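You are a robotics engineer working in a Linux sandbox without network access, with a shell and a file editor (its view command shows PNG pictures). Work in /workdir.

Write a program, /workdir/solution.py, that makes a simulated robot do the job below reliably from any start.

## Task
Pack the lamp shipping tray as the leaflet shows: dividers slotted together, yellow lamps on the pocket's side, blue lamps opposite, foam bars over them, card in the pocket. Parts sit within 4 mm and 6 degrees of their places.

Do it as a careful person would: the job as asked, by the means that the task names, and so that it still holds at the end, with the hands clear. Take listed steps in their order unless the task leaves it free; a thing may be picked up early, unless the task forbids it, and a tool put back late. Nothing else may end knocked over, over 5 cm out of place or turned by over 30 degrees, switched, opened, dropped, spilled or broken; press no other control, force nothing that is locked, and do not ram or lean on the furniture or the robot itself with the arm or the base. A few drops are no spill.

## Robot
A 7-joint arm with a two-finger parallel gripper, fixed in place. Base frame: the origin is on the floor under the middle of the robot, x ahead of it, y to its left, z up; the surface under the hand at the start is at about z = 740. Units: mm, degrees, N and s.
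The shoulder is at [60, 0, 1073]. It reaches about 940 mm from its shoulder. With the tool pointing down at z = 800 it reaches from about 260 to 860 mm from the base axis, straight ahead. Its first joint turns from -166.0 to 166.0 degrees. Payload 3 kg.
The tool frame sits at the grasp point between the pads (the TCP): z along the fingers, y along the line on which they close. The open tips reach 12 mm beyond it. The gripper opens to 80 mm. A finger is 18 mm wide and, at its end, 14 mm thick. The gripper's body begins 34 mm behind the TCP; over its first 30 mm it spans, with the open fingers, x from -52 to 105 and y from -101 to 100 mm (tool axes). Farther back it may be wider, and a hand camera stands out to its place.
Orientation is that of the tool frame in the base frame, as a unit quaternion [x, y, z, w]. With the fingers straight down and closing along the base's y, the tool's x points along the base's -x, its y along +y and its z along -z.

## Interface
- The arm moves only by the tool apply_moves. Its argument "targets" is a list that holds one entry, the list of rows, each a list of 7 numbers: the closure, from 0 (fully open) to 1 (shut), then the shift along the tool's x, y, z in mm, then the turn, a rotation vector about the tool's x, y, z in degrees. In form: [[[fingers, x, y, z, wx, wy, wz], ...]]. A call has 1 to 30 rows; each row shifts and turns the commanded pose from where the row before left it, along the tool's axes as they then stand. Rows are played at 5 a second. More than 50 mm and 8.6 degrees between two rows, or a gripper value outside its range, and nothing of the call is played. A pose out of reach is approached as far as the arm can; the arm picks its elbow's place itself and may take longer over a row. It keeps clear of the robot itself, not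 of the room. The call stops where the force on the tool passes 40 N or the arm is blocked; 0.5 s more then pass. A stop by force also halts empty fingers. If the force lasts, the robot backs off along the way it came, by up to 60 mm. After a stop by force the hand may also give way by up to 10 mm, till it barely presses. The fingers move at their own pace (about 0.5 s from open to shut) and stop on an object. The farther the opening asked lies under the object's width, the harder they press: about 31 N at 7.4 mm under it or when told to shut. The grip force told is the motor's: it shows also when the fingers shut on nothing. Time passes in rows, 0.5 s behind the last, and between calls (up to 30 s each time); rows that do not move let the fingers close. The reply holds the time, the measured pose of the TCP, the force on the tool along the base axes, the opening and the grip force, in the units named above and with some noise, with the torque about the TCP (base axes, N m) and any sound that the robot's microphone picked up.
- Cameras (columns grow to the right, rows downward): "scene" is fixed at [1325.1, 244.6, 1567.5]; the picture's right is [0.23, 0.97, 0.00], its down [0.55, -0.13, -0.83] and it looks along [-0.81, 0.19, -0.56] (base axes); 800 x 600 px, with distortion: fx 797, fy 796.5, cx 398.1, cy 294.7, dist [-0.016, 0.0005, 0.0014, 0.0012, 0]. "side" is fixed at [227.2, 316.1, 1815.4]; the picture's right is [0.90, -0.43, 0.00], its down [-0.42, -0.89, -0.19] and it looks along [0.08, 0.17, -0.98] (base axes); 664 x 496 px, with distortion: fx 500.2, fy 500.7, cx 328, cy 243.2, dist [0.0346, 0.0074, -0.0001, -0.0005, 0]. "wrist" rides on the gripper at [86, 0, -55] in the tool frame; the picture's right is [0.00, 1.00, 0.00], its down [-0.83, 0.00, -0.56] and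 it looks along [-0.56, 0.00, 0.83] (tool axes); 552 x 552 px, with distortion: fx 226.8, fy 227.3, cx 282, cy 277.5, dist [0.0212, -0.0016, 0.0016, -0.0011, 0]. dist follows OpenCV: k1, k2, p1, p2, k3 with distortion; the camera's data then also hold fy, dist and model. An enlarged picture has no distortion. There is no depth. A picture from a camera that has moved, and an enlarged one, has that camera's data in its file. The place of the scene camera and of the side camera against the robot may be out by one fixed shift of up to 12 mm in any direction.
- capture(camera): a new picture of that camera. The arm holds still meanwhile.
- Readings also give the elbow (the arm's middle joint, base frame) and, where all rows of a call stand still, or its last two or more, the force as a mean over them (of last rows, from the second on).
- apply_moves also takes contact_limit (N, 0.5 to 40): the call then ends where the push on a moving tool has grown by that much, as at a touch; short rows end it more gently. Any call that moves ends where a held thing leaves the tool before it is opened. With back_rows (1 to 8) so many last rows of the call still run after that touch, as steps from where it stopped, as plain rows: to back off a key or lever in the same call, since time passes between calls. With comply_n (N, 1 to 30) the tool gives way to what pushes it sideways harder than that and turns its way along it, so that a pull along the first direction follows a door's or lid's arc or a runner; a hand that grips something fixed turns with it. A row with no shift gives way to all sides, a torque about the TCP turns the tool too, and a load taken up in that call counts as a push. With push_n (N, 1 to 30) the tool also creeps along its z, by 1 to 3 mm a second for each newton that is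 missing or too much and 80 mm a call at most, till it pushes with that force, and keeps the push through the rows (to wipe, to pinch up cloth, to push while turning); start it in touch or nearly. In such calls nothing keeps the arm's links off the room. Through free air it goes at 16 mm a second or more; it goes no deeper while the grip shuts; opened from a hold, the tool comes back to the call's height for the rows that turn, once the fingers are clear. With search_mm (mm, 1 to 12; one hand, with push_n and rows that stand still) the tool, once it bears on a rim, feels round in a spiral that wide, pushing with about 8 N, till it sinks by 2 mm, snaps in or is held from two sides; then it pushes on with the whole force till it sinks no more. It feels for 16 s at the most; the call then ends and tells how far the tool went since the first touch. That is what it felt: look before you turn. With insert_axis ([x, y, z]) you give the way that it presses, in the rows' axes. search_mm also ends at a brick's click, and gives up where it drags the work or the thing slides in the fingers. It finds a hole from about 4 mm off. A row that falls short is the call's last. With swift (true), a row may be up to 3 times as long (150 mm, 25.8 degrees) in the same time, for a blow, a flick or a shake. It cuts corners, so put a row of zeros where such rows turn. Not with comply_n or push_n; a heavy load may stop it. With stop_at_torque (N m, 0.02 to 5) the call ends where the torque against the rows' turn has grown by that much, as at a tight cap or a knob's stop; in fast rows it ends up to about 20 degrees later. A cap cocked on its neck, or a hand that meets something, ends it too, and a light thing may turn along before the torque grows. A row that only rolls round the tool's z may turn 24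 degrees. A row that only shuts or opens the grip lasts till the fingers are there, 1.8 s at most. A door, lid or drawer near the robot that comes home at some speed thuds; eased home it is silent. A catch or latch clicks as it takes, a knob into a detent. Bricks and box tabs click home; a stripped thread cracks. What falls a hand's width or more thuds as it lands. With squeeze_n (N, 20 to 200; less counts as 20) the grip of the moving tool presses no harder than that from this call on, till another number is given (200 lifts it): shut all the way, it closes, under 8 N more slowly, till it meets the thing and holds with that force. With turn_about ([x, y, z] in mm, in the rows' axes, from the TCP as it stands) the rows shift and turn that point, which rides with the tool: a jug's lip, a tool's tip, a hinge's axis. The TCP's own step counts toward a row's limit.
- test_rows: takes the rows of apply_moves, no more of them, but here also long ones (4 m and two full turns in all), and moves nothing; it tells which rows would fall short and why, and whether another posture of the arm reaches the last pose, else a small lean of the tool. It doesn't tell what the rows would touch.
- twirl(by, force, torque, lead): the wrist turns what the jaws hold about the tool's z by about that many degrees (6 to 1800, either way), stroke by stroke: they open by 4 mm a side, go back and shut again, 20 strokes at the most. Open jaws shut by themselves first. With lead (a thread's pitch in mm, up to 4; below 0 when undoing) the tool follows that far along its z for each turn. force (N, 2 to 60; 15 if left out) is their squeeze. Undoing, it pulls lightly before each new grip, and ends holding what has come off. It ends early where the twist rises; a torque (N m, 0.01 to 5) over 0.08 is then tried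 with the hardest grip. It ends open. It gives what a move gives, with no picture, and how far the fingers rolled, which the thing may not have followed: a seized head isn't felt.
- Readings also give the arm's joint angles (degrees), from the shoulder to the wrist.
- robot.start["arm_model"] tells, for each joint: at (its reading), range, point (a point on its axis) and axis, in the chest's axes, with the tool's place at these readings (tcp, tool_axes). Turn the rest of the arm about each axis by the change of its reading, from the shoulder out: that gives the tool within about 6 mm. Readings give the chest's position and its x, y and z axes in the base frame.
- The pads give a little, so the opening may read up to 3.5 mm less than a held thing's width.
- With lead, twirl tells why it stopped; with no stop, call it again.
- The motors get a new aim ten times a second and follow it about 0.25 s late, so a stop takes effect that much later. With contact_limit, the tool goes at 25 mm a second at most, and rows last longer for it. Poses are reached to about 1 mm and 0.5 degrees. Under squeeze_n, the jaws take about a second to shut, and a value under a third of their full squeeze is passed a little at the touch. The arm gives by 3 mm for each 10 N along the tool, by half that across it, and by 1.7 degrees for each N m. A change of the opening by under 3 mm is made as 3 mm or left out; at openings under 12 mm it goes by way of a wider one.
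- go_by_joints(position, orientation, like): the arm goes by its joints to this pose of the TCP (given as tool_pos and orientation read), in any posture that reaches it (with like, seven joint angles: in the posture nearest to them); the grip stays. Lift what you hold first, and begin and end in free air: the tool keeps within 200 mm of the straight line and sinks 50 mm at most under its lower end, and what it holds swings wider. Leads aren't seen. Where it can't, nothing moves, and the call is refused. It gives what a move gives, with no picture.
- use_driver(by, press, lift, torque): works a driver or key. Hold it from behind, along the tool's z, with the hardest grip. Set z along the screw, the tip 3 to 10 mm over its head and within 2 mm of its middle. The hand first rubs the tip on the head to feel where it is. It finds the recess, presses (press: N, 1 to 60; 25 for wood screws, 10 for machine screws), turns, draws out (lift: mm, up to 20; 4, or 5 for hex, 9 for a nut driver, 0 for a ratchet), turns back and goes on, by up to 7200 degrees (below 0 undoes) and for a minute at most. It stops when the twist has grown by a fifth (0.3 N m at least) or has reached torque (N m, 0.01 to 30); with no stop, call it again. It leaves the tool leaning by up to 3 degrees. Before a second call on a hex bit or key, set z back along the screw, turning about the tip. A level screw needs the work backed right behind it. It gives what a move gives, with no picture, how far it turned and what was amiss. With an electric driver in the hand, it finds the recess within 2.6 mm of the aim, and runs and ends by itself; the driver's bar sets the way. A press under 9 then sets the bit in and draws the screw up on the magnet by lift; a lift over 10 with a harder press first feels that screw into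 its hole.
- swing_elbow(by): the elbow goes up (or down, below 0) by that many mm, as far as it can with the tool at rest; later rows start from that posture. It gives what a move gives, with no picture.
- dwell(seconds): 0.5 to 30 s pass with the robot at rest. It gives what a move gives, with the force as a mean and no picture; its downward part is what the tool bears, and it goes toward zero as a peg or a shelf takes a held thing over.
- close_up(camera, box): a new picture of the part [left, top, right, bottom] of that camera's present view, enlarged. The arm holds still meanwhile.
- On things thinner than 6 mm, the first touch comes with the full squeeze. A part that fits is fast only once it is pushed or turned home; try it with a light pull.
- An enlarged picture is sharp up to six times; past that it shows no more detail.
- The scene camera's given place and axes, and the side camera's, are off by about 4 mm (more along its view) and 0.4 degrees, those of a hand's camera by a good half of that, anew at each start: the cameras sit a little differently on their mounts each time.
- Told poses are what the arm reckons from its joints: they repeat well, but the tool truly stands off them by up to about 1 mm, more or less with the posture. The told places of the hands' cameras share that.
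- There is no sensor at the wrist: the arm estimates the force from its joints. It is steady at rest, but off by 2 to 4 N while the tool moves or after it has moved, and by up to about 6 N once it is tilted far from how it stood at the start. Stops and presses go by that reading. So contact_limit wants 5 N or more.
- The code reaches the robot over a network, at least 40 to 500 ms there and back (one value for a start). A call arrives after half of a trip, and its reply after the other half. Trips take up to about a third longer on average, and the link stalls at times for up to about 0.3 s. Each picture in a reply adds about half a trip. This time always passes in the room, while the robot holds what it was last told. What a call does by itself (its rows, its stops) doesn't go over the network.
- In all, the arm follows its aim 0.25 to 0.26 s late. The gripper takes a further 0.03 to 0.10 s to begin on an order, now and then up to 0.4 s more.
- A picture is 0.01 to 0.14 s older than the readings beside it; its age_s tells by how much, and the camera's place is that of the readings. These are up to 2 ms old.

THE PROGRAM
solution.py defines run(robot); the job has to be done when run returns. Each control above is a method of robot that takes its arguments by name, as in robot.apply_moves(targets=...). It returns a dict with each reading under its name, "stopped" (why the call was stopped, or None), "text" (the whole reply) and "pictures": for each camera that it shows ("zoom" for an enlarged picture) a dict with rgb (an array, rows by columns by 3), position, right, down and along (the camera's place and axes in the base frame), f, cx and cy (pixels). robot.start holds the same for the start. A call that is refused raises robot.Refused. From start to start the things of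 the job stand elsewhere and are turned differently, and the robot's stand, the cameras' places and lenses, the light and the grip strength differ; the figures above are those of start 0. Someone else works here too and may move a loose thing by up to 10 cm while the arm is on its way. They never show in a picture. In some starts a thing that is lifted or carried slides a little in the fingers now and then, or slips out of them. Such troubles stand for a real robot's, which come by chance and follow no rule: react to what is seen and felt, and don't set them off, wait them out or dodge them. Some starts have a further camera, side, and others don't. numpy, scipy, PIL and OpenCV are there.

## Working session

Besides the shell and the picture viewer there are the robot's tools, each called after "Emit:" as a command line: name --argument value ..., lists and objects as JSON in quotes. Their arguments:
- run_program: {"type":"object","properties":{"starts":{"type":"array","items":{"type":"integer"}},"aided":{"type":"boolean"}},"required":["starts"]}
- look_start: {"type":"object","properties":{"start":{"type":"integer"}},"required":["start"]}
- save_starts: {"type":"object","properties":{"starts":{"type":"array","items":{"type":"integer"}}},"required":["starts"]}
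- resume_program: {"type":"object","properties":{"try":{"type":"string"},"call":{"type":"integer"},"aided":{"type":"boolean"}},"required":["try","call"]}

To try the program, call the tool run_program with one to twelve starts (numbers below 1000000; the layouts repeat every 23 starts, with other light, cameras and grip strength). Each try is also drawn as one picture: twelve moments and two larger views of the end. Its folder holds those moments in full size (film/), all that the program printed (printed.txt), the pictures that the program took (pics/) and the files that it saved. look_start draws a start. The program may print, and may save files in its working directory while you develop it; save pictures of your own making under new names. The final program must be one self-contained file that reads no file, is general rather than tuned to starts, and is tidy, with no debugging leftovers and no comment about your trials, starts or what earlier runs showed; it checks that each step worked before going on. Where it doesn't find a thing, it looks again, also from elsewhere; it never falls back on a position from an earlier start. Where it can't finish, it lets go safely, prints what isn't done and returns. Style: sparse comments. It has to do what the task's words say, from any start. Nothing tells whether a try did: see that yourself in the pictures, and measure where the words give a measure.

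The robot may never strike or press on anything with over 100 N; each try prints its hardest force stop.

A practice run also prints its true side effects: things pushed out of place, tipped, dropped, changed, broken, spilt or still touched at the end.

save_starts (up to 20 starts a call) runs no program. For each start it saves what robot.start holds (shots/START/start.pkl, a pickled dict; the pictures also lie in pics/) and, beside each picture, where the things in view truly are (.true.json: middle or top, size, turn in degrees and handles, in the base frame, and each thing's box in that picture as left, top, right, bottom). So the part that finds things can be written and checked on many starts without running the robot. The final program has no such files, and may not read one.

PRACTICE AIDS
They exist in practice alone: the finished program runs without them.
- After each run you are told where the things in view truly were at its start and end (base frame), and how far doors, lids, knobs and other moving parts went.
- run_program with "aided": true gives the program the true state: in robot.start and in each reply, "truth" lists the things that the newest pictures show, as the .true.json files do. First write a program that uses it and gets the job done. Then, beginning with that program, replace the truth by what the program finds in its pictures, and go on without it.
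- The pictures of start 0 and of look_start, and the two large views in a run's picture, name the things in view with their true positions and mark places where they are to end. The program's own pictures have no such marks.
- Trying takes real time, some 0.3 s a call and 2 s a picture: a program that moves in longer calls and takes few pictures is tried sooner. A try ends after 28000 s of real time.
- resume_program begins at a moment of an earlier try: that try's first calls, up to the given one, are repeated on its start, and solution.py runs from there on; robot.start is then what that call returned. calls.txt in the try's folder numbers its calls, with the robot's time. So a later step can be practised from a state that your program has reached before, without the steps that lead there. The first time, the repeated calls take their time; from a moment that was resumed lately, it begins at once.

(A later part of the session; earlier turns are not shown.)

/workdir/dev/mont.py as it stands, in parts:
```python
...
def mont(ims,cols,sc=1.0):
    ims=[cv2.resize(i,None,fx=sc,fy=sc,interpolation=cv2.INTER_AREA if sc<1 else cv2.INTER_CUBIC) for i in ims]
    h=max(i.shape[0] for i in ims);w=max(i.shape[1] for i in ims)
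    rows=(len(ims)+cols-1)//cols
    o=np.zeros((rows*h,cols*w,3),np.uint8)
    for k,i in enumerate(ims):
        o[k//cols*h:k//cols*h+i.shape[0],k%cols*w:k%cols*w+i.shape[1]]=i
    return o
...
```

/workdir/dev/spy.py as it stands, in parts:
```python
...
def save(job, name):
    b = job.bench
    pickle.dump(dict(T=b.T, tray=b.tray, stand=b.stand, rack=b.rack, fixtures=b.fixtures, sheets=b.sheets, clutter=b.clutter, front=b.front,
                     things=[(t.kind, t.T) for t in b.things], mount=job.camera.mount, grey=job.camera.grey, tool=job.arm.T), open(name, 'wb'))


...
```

View /workdir/runs/065_start231/film.png

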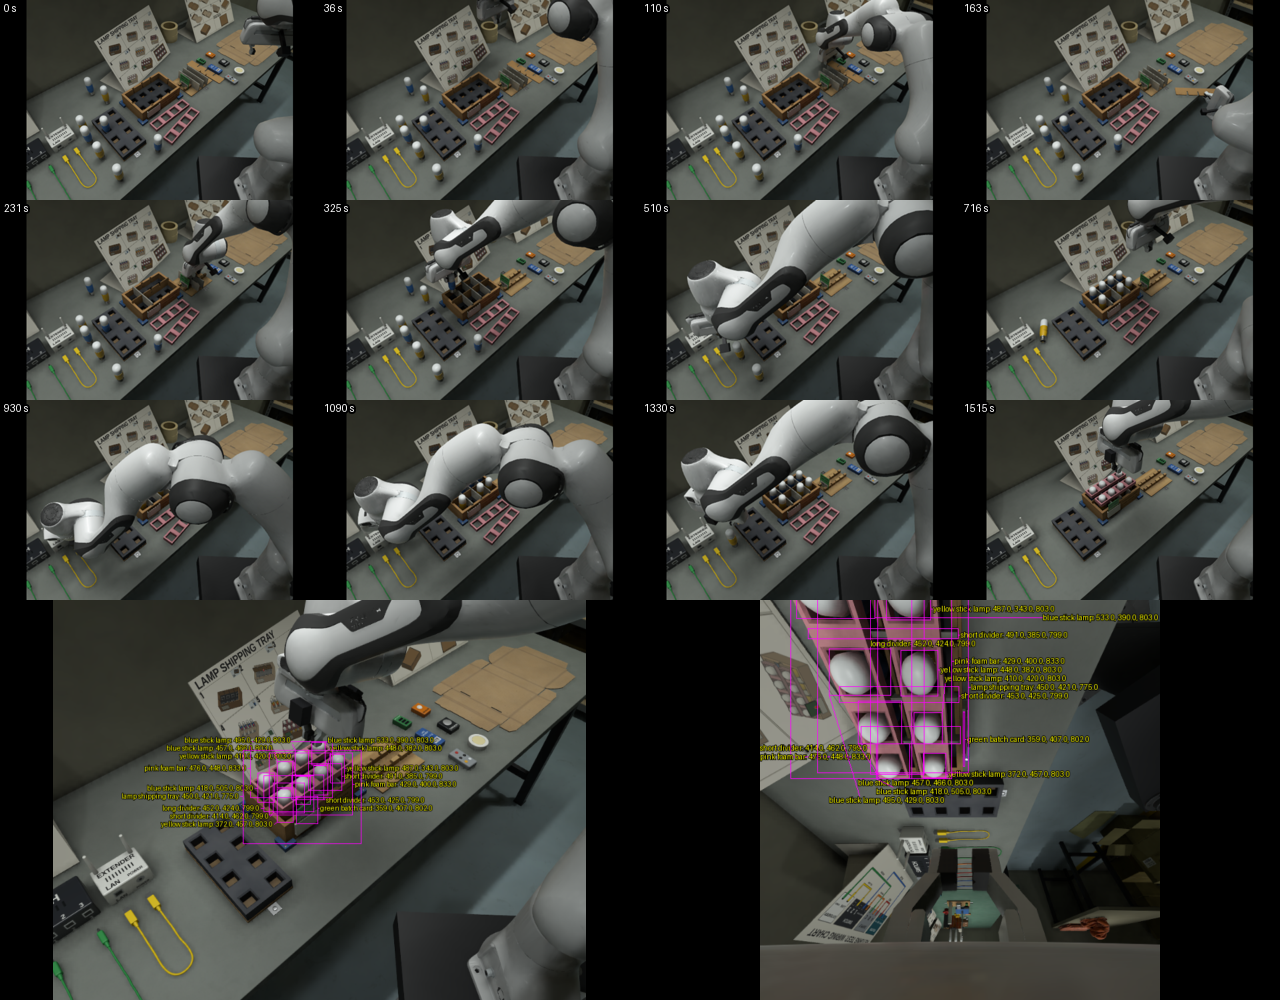

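View /workdir/runs/066_start233/film.png

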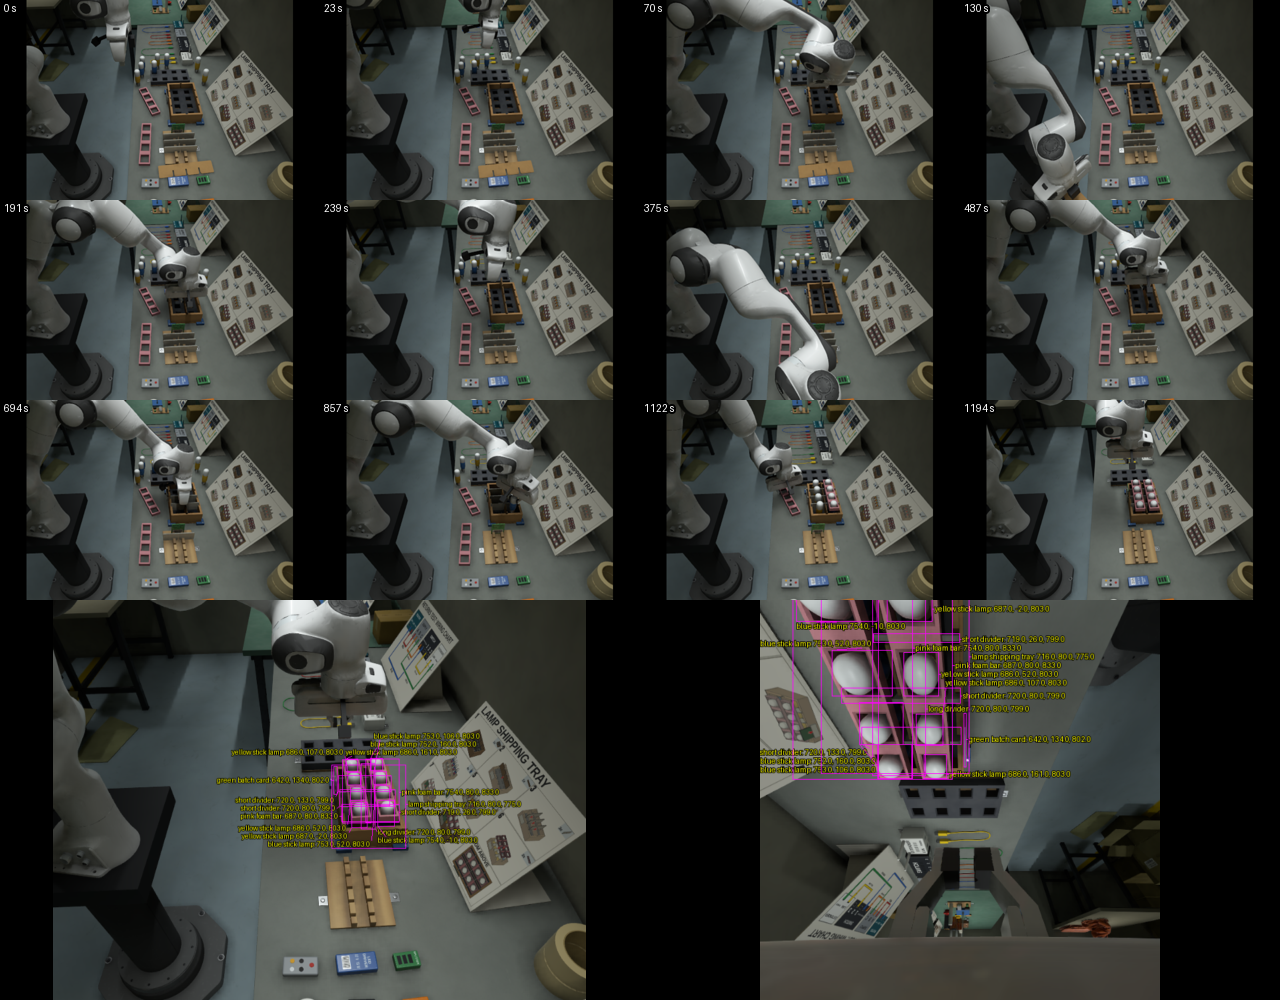

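```bash
cd /workdir && ls runs/065_start231/film runs/066_start233/film; ls runs/065_start231/pics | grep png | tr '\n' ' ' | cut -c1-3000; echo; cat dev/mont.py | head -30; awk '$4!="apply_moves"{printf "%s:%s:%s ", $1,$2,substr($4,1,3)}' runs/065_start231/calls.txt | cut -c1-4000
```

```text
runs/065_start231/film:
00_0s.png
01_36s.png
02_110s.png
03_163s.png
04_231s.png
05_325s.png
06_510s.png
07_716s.png
08_930s.png
09_1090s.png
10_1330s.png
11_1515s.png

runs/066_start233/film:
00_0s.png
01_23s.png
02_70s.png
03_130s.png
04_191s.png
05_239s.png
06_375s.png
07_487s.png
08_694s.png
09_857s.png
10_1122s.png
11_1194s.png
000_scene.png 000_side.png 000_wrist.png 006_wrist.png 010_wrist.png 013_wrist.png 019_wrist.png 025_wrist.png 031_wrist.png 037_wrist.png 040_zoom.png 042_zoom.png 045_zoom.png 047_zoom.png 050_zoom.png 053_wrist.png 059_wrist.png 079_wrist.png 083_wrist.png 089_wrist.png 107_zoom.png 109_wrist.png 115_zoom.png 133_zoom.png 135_wrist.png 141_zoom.png 156_zoom.png 159_wrist.png 164_zoom.png 179_zoom.png 181_wrist.png 187_zoom.png 196_zoom.png 204_zoom.png 207_wrist.png 212_zoom.png 221_zoom.png 227_zoom.png 229_wrist.png 235_zoom.png 242_zoom.png 251_zoom.png 253_wrist.png 259_zoom.png 268_zoom.png 276_zoom.png 278_wrist.png 283_zoom.png 292_zoom.png 300_zoom.png 303_wrist.png 308_zoom.png 316_zoom.png 325_zoom.png 327_wrist.png 332_zoom.png 343_wrist.png 348_wrist.png 353_wrist.png 358_wrist.png 363_wrist.png 369_wrist.png 374_wrist.png 376_wrist.png 382_zoom.png 390_zoom.png 397_zoom.png 402_wrist.png 410_wrist.png 415_wrist.png 419_wrist.png 424_wrist.png 430_wrist.png 436_wrist.png 442_wrist.png 445_wrist.png 453_wrist.png 455_wrist.png 458_wrist.png 462_wrist.png 467_wrist.png 473_wrist.png 477_wrist.png 479_wrist.png 485_zoom.png 493_wrist.png 498_wrist.png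 503_wrist.png 508_wrist.png 513_wrist.png 520_wrist.png 526_wrist.png 528_wrist.png 534_zoom.png 545_wrist.png 550_wrist.png 555_wrist.png 560_wrist.png 565_wrist.png 568_wrist.png 575_wrist.png 577_wrist.png 585_wrist.png 590_wrist.png 595_wrist.png 601_wrist.png 606_wrist.png 611_wrist.png 617_wrist.png 620_wrist.png 625_zoom.png 636_wrist.png 641_wrist.png 643_wrist.png 648_wrist.png 653_wrist.png 658_wrist.png 663_wrist.png 666_wrist.png 673_wrist.png 678_wrist.png 683_wrist.png 688_wrist.png 693_wrist.png 699_wrist.png 702_wrist.png 705_wrist.png 710_zoom.png 717_wrist.png 719_wrist.png 724_zoom.png 732_zoom.png 740_zoom.png 743_wrist.png 748_zoom.png 756_zoom.png 764_zoom.png 766_wrist.png 771_wrist.png 786_zoom.png 789_wrist.png 794_zoom.png 809_zoom.png 811_wrist.png 816_wrist.png 831_wrist.png 834_wrist.png 839_zoom.png 856_zoom.png 

import pickle,sys,numpy as np,cv2
from PIL import Image
def mont(ims,cols,sc=1.0):
    ims=[cv2.resize(i,None,fx=sc,fy=sc,interpolation=cv2.INTER_AREA if sc<1 else cv2.INTER_CUBIC) for i in ims]
    h=max(i.shape[0] for i in ims);w=max(i.shape[1] for i in ims)
    rows=(len(ims)+cols-1)//cols
    o=np.zeros((rows*h,cols*w,3),np.uint8)
    for k,i in enumerate(ims):
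        o[k//cols*h:k//cols*h+i.shape[0],k%cols*w:k%cols*w+i.shape[1]]=i
    return o
if __name__=='__main__':
    for g in range(4):
        ims=[]
        for s in range(g*6,g*6+6):
            st=pickle.load(open(f'shots/{s}/start.pkl','rb'))
            im=st['pictures']['scene']['rgb'].copy()
            cv2.putText(im,str(s),(10,40),0,1.2,(255,255,0),2)
            ims.append(im)
        Image.fromarray(mont(ims,3,0.8)).save(f'v/scene{g}.png')
    for s in range(40):
        st=pickle.load(open(f'shots/{s}/start.pkl','rb'))
        print(s,st['tool_pos'],st['orientation'],st['chest position'],st['joint angles'],{c:(p['position'].tolist(),p['rgb'].shape[:2],p['f']) for c,p in st['pictures'].items() if c!='wrist'}, st['pictures']['wrist']['f'],st['pictures']['wrist']['rgb'].shape)
5:9.3:cap 8:13.0:cap 10:16.5:swi 11:16.7:cap 16:22.2:cap 21:27.8:cap 26:33.5:cap 31:39.0:cap 33:51.0:clo 35:54.1:clo 37:57.4:clo 39:60.5:clo 41:63.9:clo 43:99.1:cap 48:106.3:cap 64:138.7:cap 66:147.4:swi 67:147.7:cap 72:154.7:cap 87:183.4:clo 89:188.9:cap 94:195.6:clo 102:210.6:swi 110:223.3:clo 112:227.0:cap 117:233.7:clo 131:259.5:clo 133:263.1:cap 138:269.8:clo 151:293.4:clo 153:304.5:cap 158:311.1:clo 166:325.7:clo 174:337.1:clo 176:345.2:cap 181:351.9:clo 189:367.2:clo 195:376.6:clo 197:383.7:cap 202:390.4:clo 209:404.9:clo 217:416.6:clo 219:423.4:cap 224:430.3:clo 233:450.0:clo 240:461.1:clo 242:470.9:cap 247:477.6:clo 255:491.8:clo 263:503.2:clo 265:510.4:cap 270:517.1:clo 278:532.0:clo 286:543.8:clo 288:549.2:cap 293:556.0:clo 303:572.0:cap 308:577.8:cap 313:583.4:cap 318:588.9:cap 323:594.4:cap 328:599.8:cap 333:605.3:cap 335:630.2:cap 340:637.0:clo 348:652.5:clo 355:663.4:clo 358:681.8:swi 359:682.1:cap 367:696.8:cap 372:702.3:cap 376:706.7:cap 381:712.2:cap 386:717.7:cap 388:721.2:swi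 392:724.2:cap 394:728.0:swi 398:731.2:cap 400:755.2:cap 408:770.0:cap 410:772.6:cap 413:776.3:cap 417:780.9:cap 422:786.4:cap 424:789.9:swi 428:793.2:cap 430:796.9:swi 431:797.1:cap 433:833.8:cap 438:840.5:clo 446:854.1:cap 451:859.7:cap 456:865.4:cap 461:870.8:cap 466:876.4:cap 468:879.9:swi 472:883.0:cap 474:886.7:swi 478:889.8:cap 480:926.3:cap 485:932.9:clo 496:949.5:cap 501:955.1:cap 506:960.6:cap 511:966.4:cap 516:971.9:cap 519:975.5:cap 521:979.2:swi 525:982.2:cap 527:1005.1:cap 535:1019.8:cap 540:1025.3:cap 545:1030.8:cap 550:1036.3:cap 555:1041.8:cap 560:1047.3:cap 562:1051.0:swi 566:1054.1:cap 568:1090.6:cap 573:1097.5:clo 584:1114.0:cap 589:1119.5:cap 591:1122.0:cap 596:1127.5:cap 601:1133.0:cap 606:1138.5:cap 608:1142.4:swi 611:1144.5:cap 613:1180.0:cap 620:1191.7:cap 625:1197.3:cap 630:1202.7:cap 635:1208.2:cap 640:1213.7:cap 642:1217.8:swi 646:1220.8:cap 649:1224.4:cap 651:1259.9:cap 656:1266.6:clo 663:1276.6:cap 665:1288.4:cap 670:1295.0:clo 678:1310.5:clo 686:1325.3:clo 688:1330.1:cap 693:1336.8:clo 701:1351.2:clo 709:1362.3:clo 711:1366.2:cap 716:1373.3:cap 731:1396.3:clo 733:1403.1:cap 738:1410.2:clo 753:1438.2:clo 755:1444.6:cap 760:1451.7:cap 775:1475.3:cap 777:1480.1:cap 782:1486.7:clo 799:1513.2:clo 
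```

```bash
cd /workdir && python3 - <<'E'
import sys; sys.path.insert(0,'dev')
from mont import mont
from PIL import Image; import numpy as np
r='runs/065_start231/'
ims=[np.array(Image.open(r+'film/'+f).convert('RGB')) for f in ('07_716s.png','08_930s.png','09_1090s.png')]
print([i.shape for i in ims])
ims=[i[250:600,0:400] for i in ims]
a=mont(ims,3,1.15)
ims=[np.array(Image.open(r+'pics/'+f+'.png').convert('RGB').resize((460,460))) for f in ('402_wrist','445_wrist','479_wrist','528_wrist','577_wrist','620_wrist')]
b=mont(ims,3)
Image.fromarray(np.vstack([a[:,:1380],b])).save('v/s231.png')
r='runs/066_start233/'
import os; fs=sorted(f for f in os.listdir(r+'pics') if f.endswith('png')); print(fs[:75])
E
```

```text
[(400, 640, 3), (400, 640, 3), (400, 640, 3)]
['000_scene.png', '000_side.png', '000_wrist.png', '006_wrist.png', '012_wrist.png', '018_wrist.png', '024_wrist.png', '030_wrist.png', '036_wrist.png', '042_wrist.png', '045_zoom.png', '047_zoom.png', '050_zoom.png', '052_zoom.png', '055_zoom.png', '058_wrist.png', '064_zoom.png', '082_zoom.png', '085_wrist.png', '090_zoom.png', '121_wrist.png', '125_wrist.png', '131_wrist.png', '136_wrist.png', '142_wrist.png', '147_wrist.png', '153_wrist.png', '156_wrist.png', '162_wrist.png', '168_wrist.png', '173_wrist.png', '178_wrist.png', '184_wrist.png', '190_wrist.png', '196_wrist.png', '199_wrist.png', '205_wrist.png', '211_wrist.png', '216_wrist.png', '221_wrist.png', '226_wrist.png', '233_wrist.png', '238_wrist.png', '241_wrist.png', '246_wrist.png', '272_wrist.png', '277_wrist.png', '282_wrist.png', '287_wrist.png', '293_wrist.png', '298_wrist.png', '303_wrist.png', '306_wrist.png', '311_wrist.png', '326_zoom.png', '328_wrist.png', '333_zoom.png', '347_zoom.png', '349_wrist.png', '353_zoom.png', '369_zoom.png', '371_wrist.png',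 '376_zoom.png', '391_zoom.png', '393_wrist.png', '398_zoom.png', '406_zoom.png', '415_zoom.png', '417_wrist.png', '422_zoom.png', '430_zoom.png', '438_zoom.png', '440_wrist.png', '445_zoom.png', '450_zoom.png']
```

View /workdir/v/s231.png

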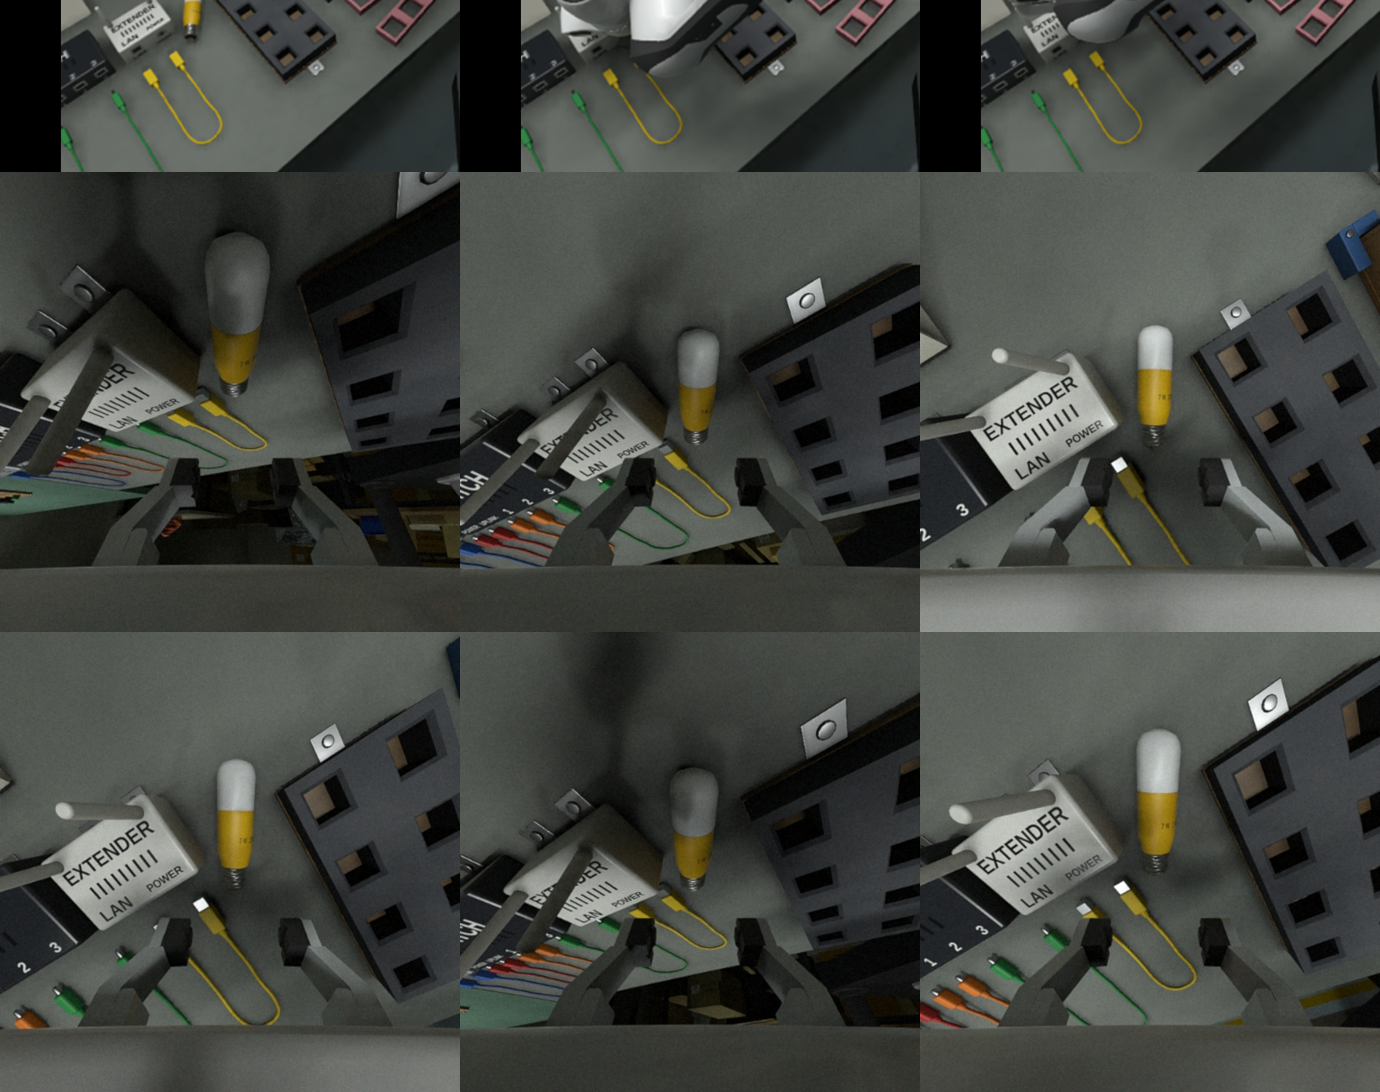

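```bash
cd /workdir && python3 - <<'E'
import sys; sys.path.insert(0,'dev')
from mont import mont
from PIL import Image; import numpy as np, cv2
r='runs/066_start233/'
ims=[]
for f in ('058_wrist','082_zoom','085_wrist','090_zoom','121_wrist','156_wrist','199_wrist','241_wrist','246_wrist','272_wrist','306_wrist','311_wrist'):
    i=np.array(Image.open(r+'pics/'+f+'.png').convert('RGB').resize((400,400))); cv2.putText(i,f,(5,20),0,.6,(255,255,0),2); ims.append(i)
Image.fromarray(mont(ims,4)).save('v/s233.png')
E
awk '$1>=46 && $1<=110{printf "%s:%s:%s ", $1,$2,substr($4,1,3)}' runs/066_start233/calls.txt
```

```text
46:106.0:app 47:106.4:cap 48:110.4:app 49:111.5:app 50:112.6:app 51:113.7:app 52:114.2:clo 53:115.9:app 54:117.0:app 55:118.1:app 56:122.1:app 57:123.6:app 58:125.1:app 59:130.4:app 60:131.5:app 61:132.6:app 62:133.7:app 63:140.7:app 64:142.1:app 65:144.2:app 66:145.5:app 67:145.9:clo 68:153.1:app 69:153.6:cap 70:157.7:app 71:158.8:app 72:159.9:app 73:161.1:app 74:161.5:clo 75:163.2:app 76:164.3:app 77:165.3:app 78:168.1:app 79:169.8:app 80:171.2:app 81:178.2:app 82:180.9:app 83:182.0:app 84:183.1:app 85:184.2:app 86:189.1:app 87:190.6:app 88:192.6:app 89:194.0:app 90:195.5:app 91:202.4:app 92:204.3:app 93:205.6:app 94:207.9:app 95:211.8:app 96:212.8:app 97:214.0:app 98:215.1:app 99:215.5:cap 100:218.0:app 101:219.1:app 102:220.2:app 103:220.6:cap 104:222.9:app 105:224.0:app 106:225.1:app 107:226.2:app 108:226.6:cap 109:229.3:app 110:230.4:app 
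```

View /workdir/v/s233.png

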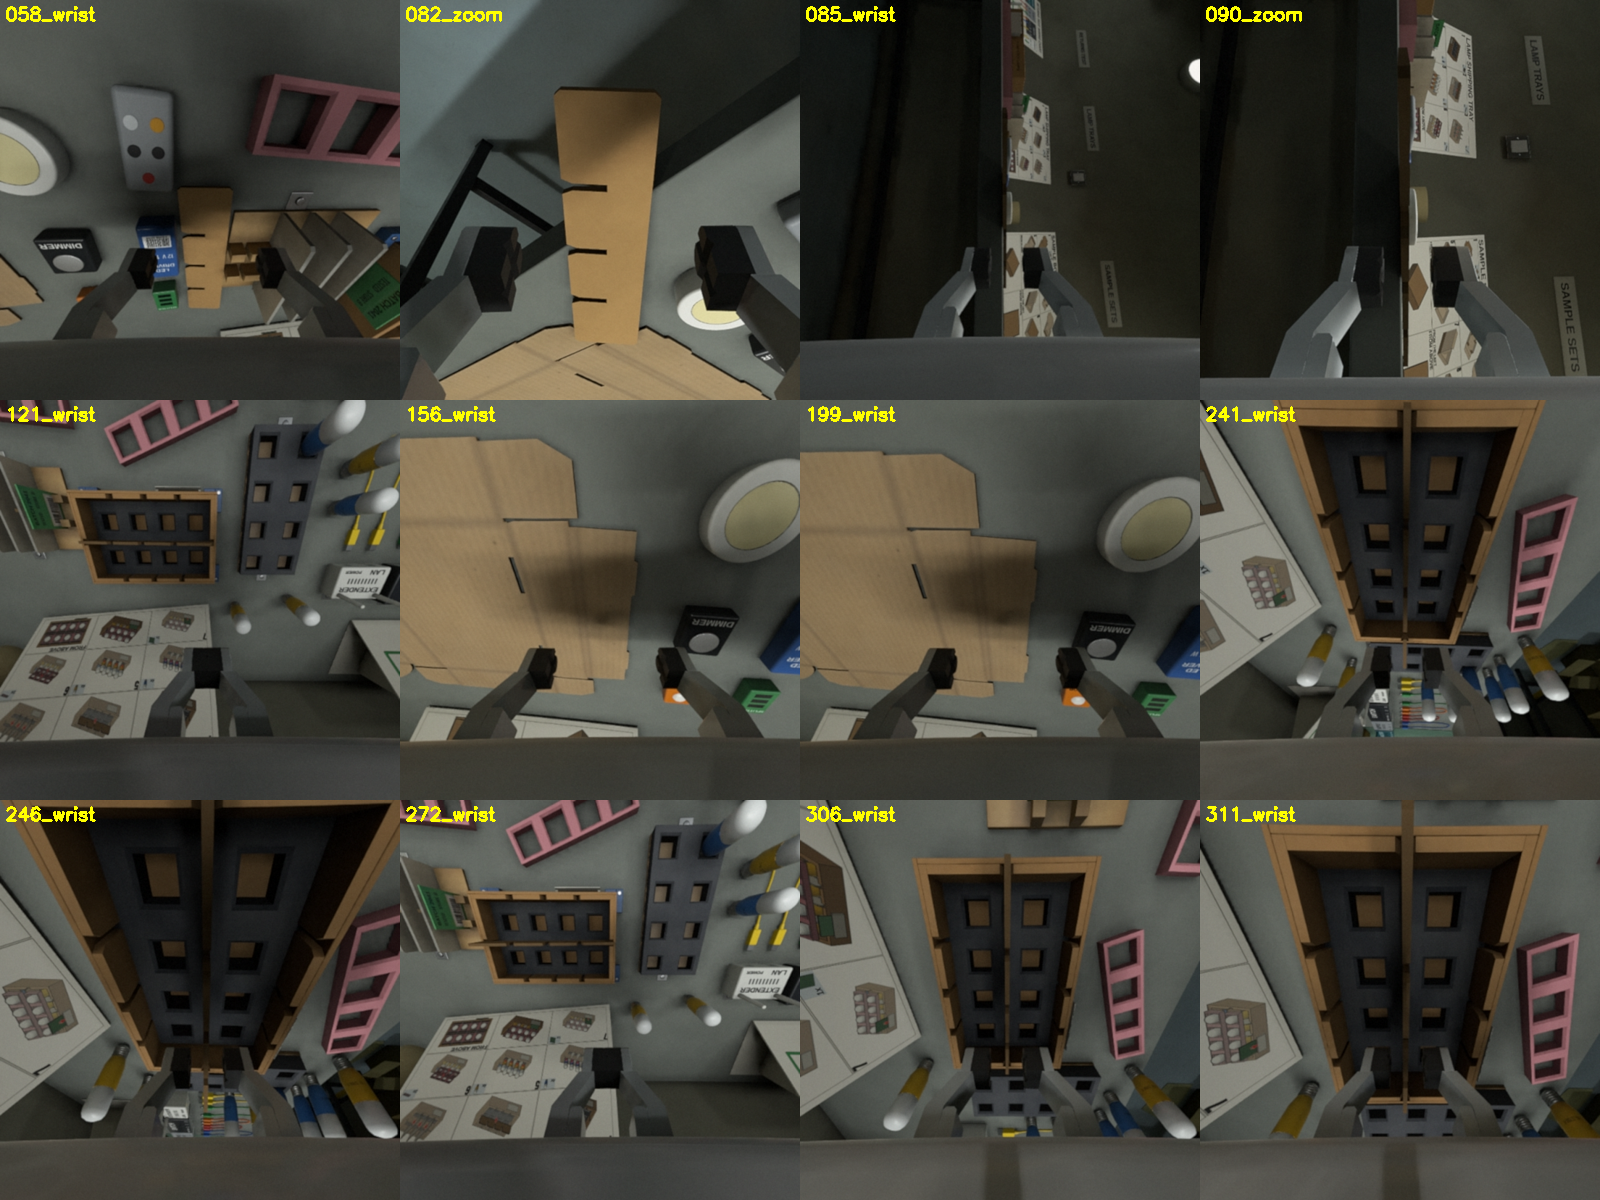

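```bash
cd /workdir && cmp solution.py bak/final_ctx12.py && cmp solution.py runs/066_start234/solution.py && echo same; grep -n -E '#|"""' solution.py | grep -v -- '-----' | sed -E 's/^[0-9]+: *//' | grep -i -E 'start|trial|run |runs|earlier|debug|test|TODO'; echo ---; grep -n -E 'print\(|open\(|import ' solution.py; echo ---; grep -c '#' solution.py; awk 'length>120' solution.py | wc -l; ls; for s in $(seq 212 234); do echo -n "$s: "; cat runs/06[1-6]_start$s/printed.txt | cut -c1-70 | sort | uniq -c | tr -s ' ' | tr '\n' ';'; echo; done
```

```text
same
"""Runs one of the robot's controls; returns why it was stopped or refused, or None."""
"""A copy with only those colours and edges that an earlier picture from the same place lacks."""
---
2:import collections
3:import copy
4:import functools
5:import itertools
7:import cv2
8:import numpy as np
9:from scipy.ndimage import binary_opening, gaussian_filter1d
10:from scipy.optimize import least_squares
11:from scipy.spatial import cKDTree
12:from scipy.spatial.transform import Rotation
2006:                print('Looking again:', trouble)
2017:    print(f'Not packed: {undone}' if undone else 'The tray is packed.')
---
22
0
bak
dev
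pics
runs
shots
solution.py
src
start0
v
212:  1 Looking again: something is in the way of the hand; 1 Looking again: stopped in row 5: the held thing left the tool; the com; 1 The tray is packed.;
213:  1 The tray is packed.;
214:  1 The tray is packed.;
215:  1 The tray is packed.;
216:  1 The tray is packed.;
217:  1 The tray is packed.;
218:  1 The tray is packed.;
219:  1 The tray is packed.;
220:  1 The tray is packed.;
221:  1 The tray is packed.;
222:  1 The tray is packed.;
223:  1 The tray is packed.;
224:  1 The tray is packed.;
225:  1 The tray is packed.;
226:  1 Looking again: stopped in row 5: the held thing left the tool; the com; 1 Looking again: the card does not go in; 1 The tray is packed.;
227:  1 The tray is packed.;
228:  1 The tray is packed.;
229:  1 The tray is packed.;
230:  1 Looking again: stopped in row 5: the held thing left the tool; the com; 1 The tray is packed.;
231:  7 Looking again: something is in the way of the hand; 1 Looking again: stopped in row 5: the held thing left the tool; the com; 1 The tray is packed.;
232:  1 The tray is packed.;
233:  2 Looking again: the divider is not down; 2 Looking again: the long divider is not where it was; 1 The tray is packed.;
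234:  1 Looking again: something is in the way of the hand; 1 The tray is packed.;
```

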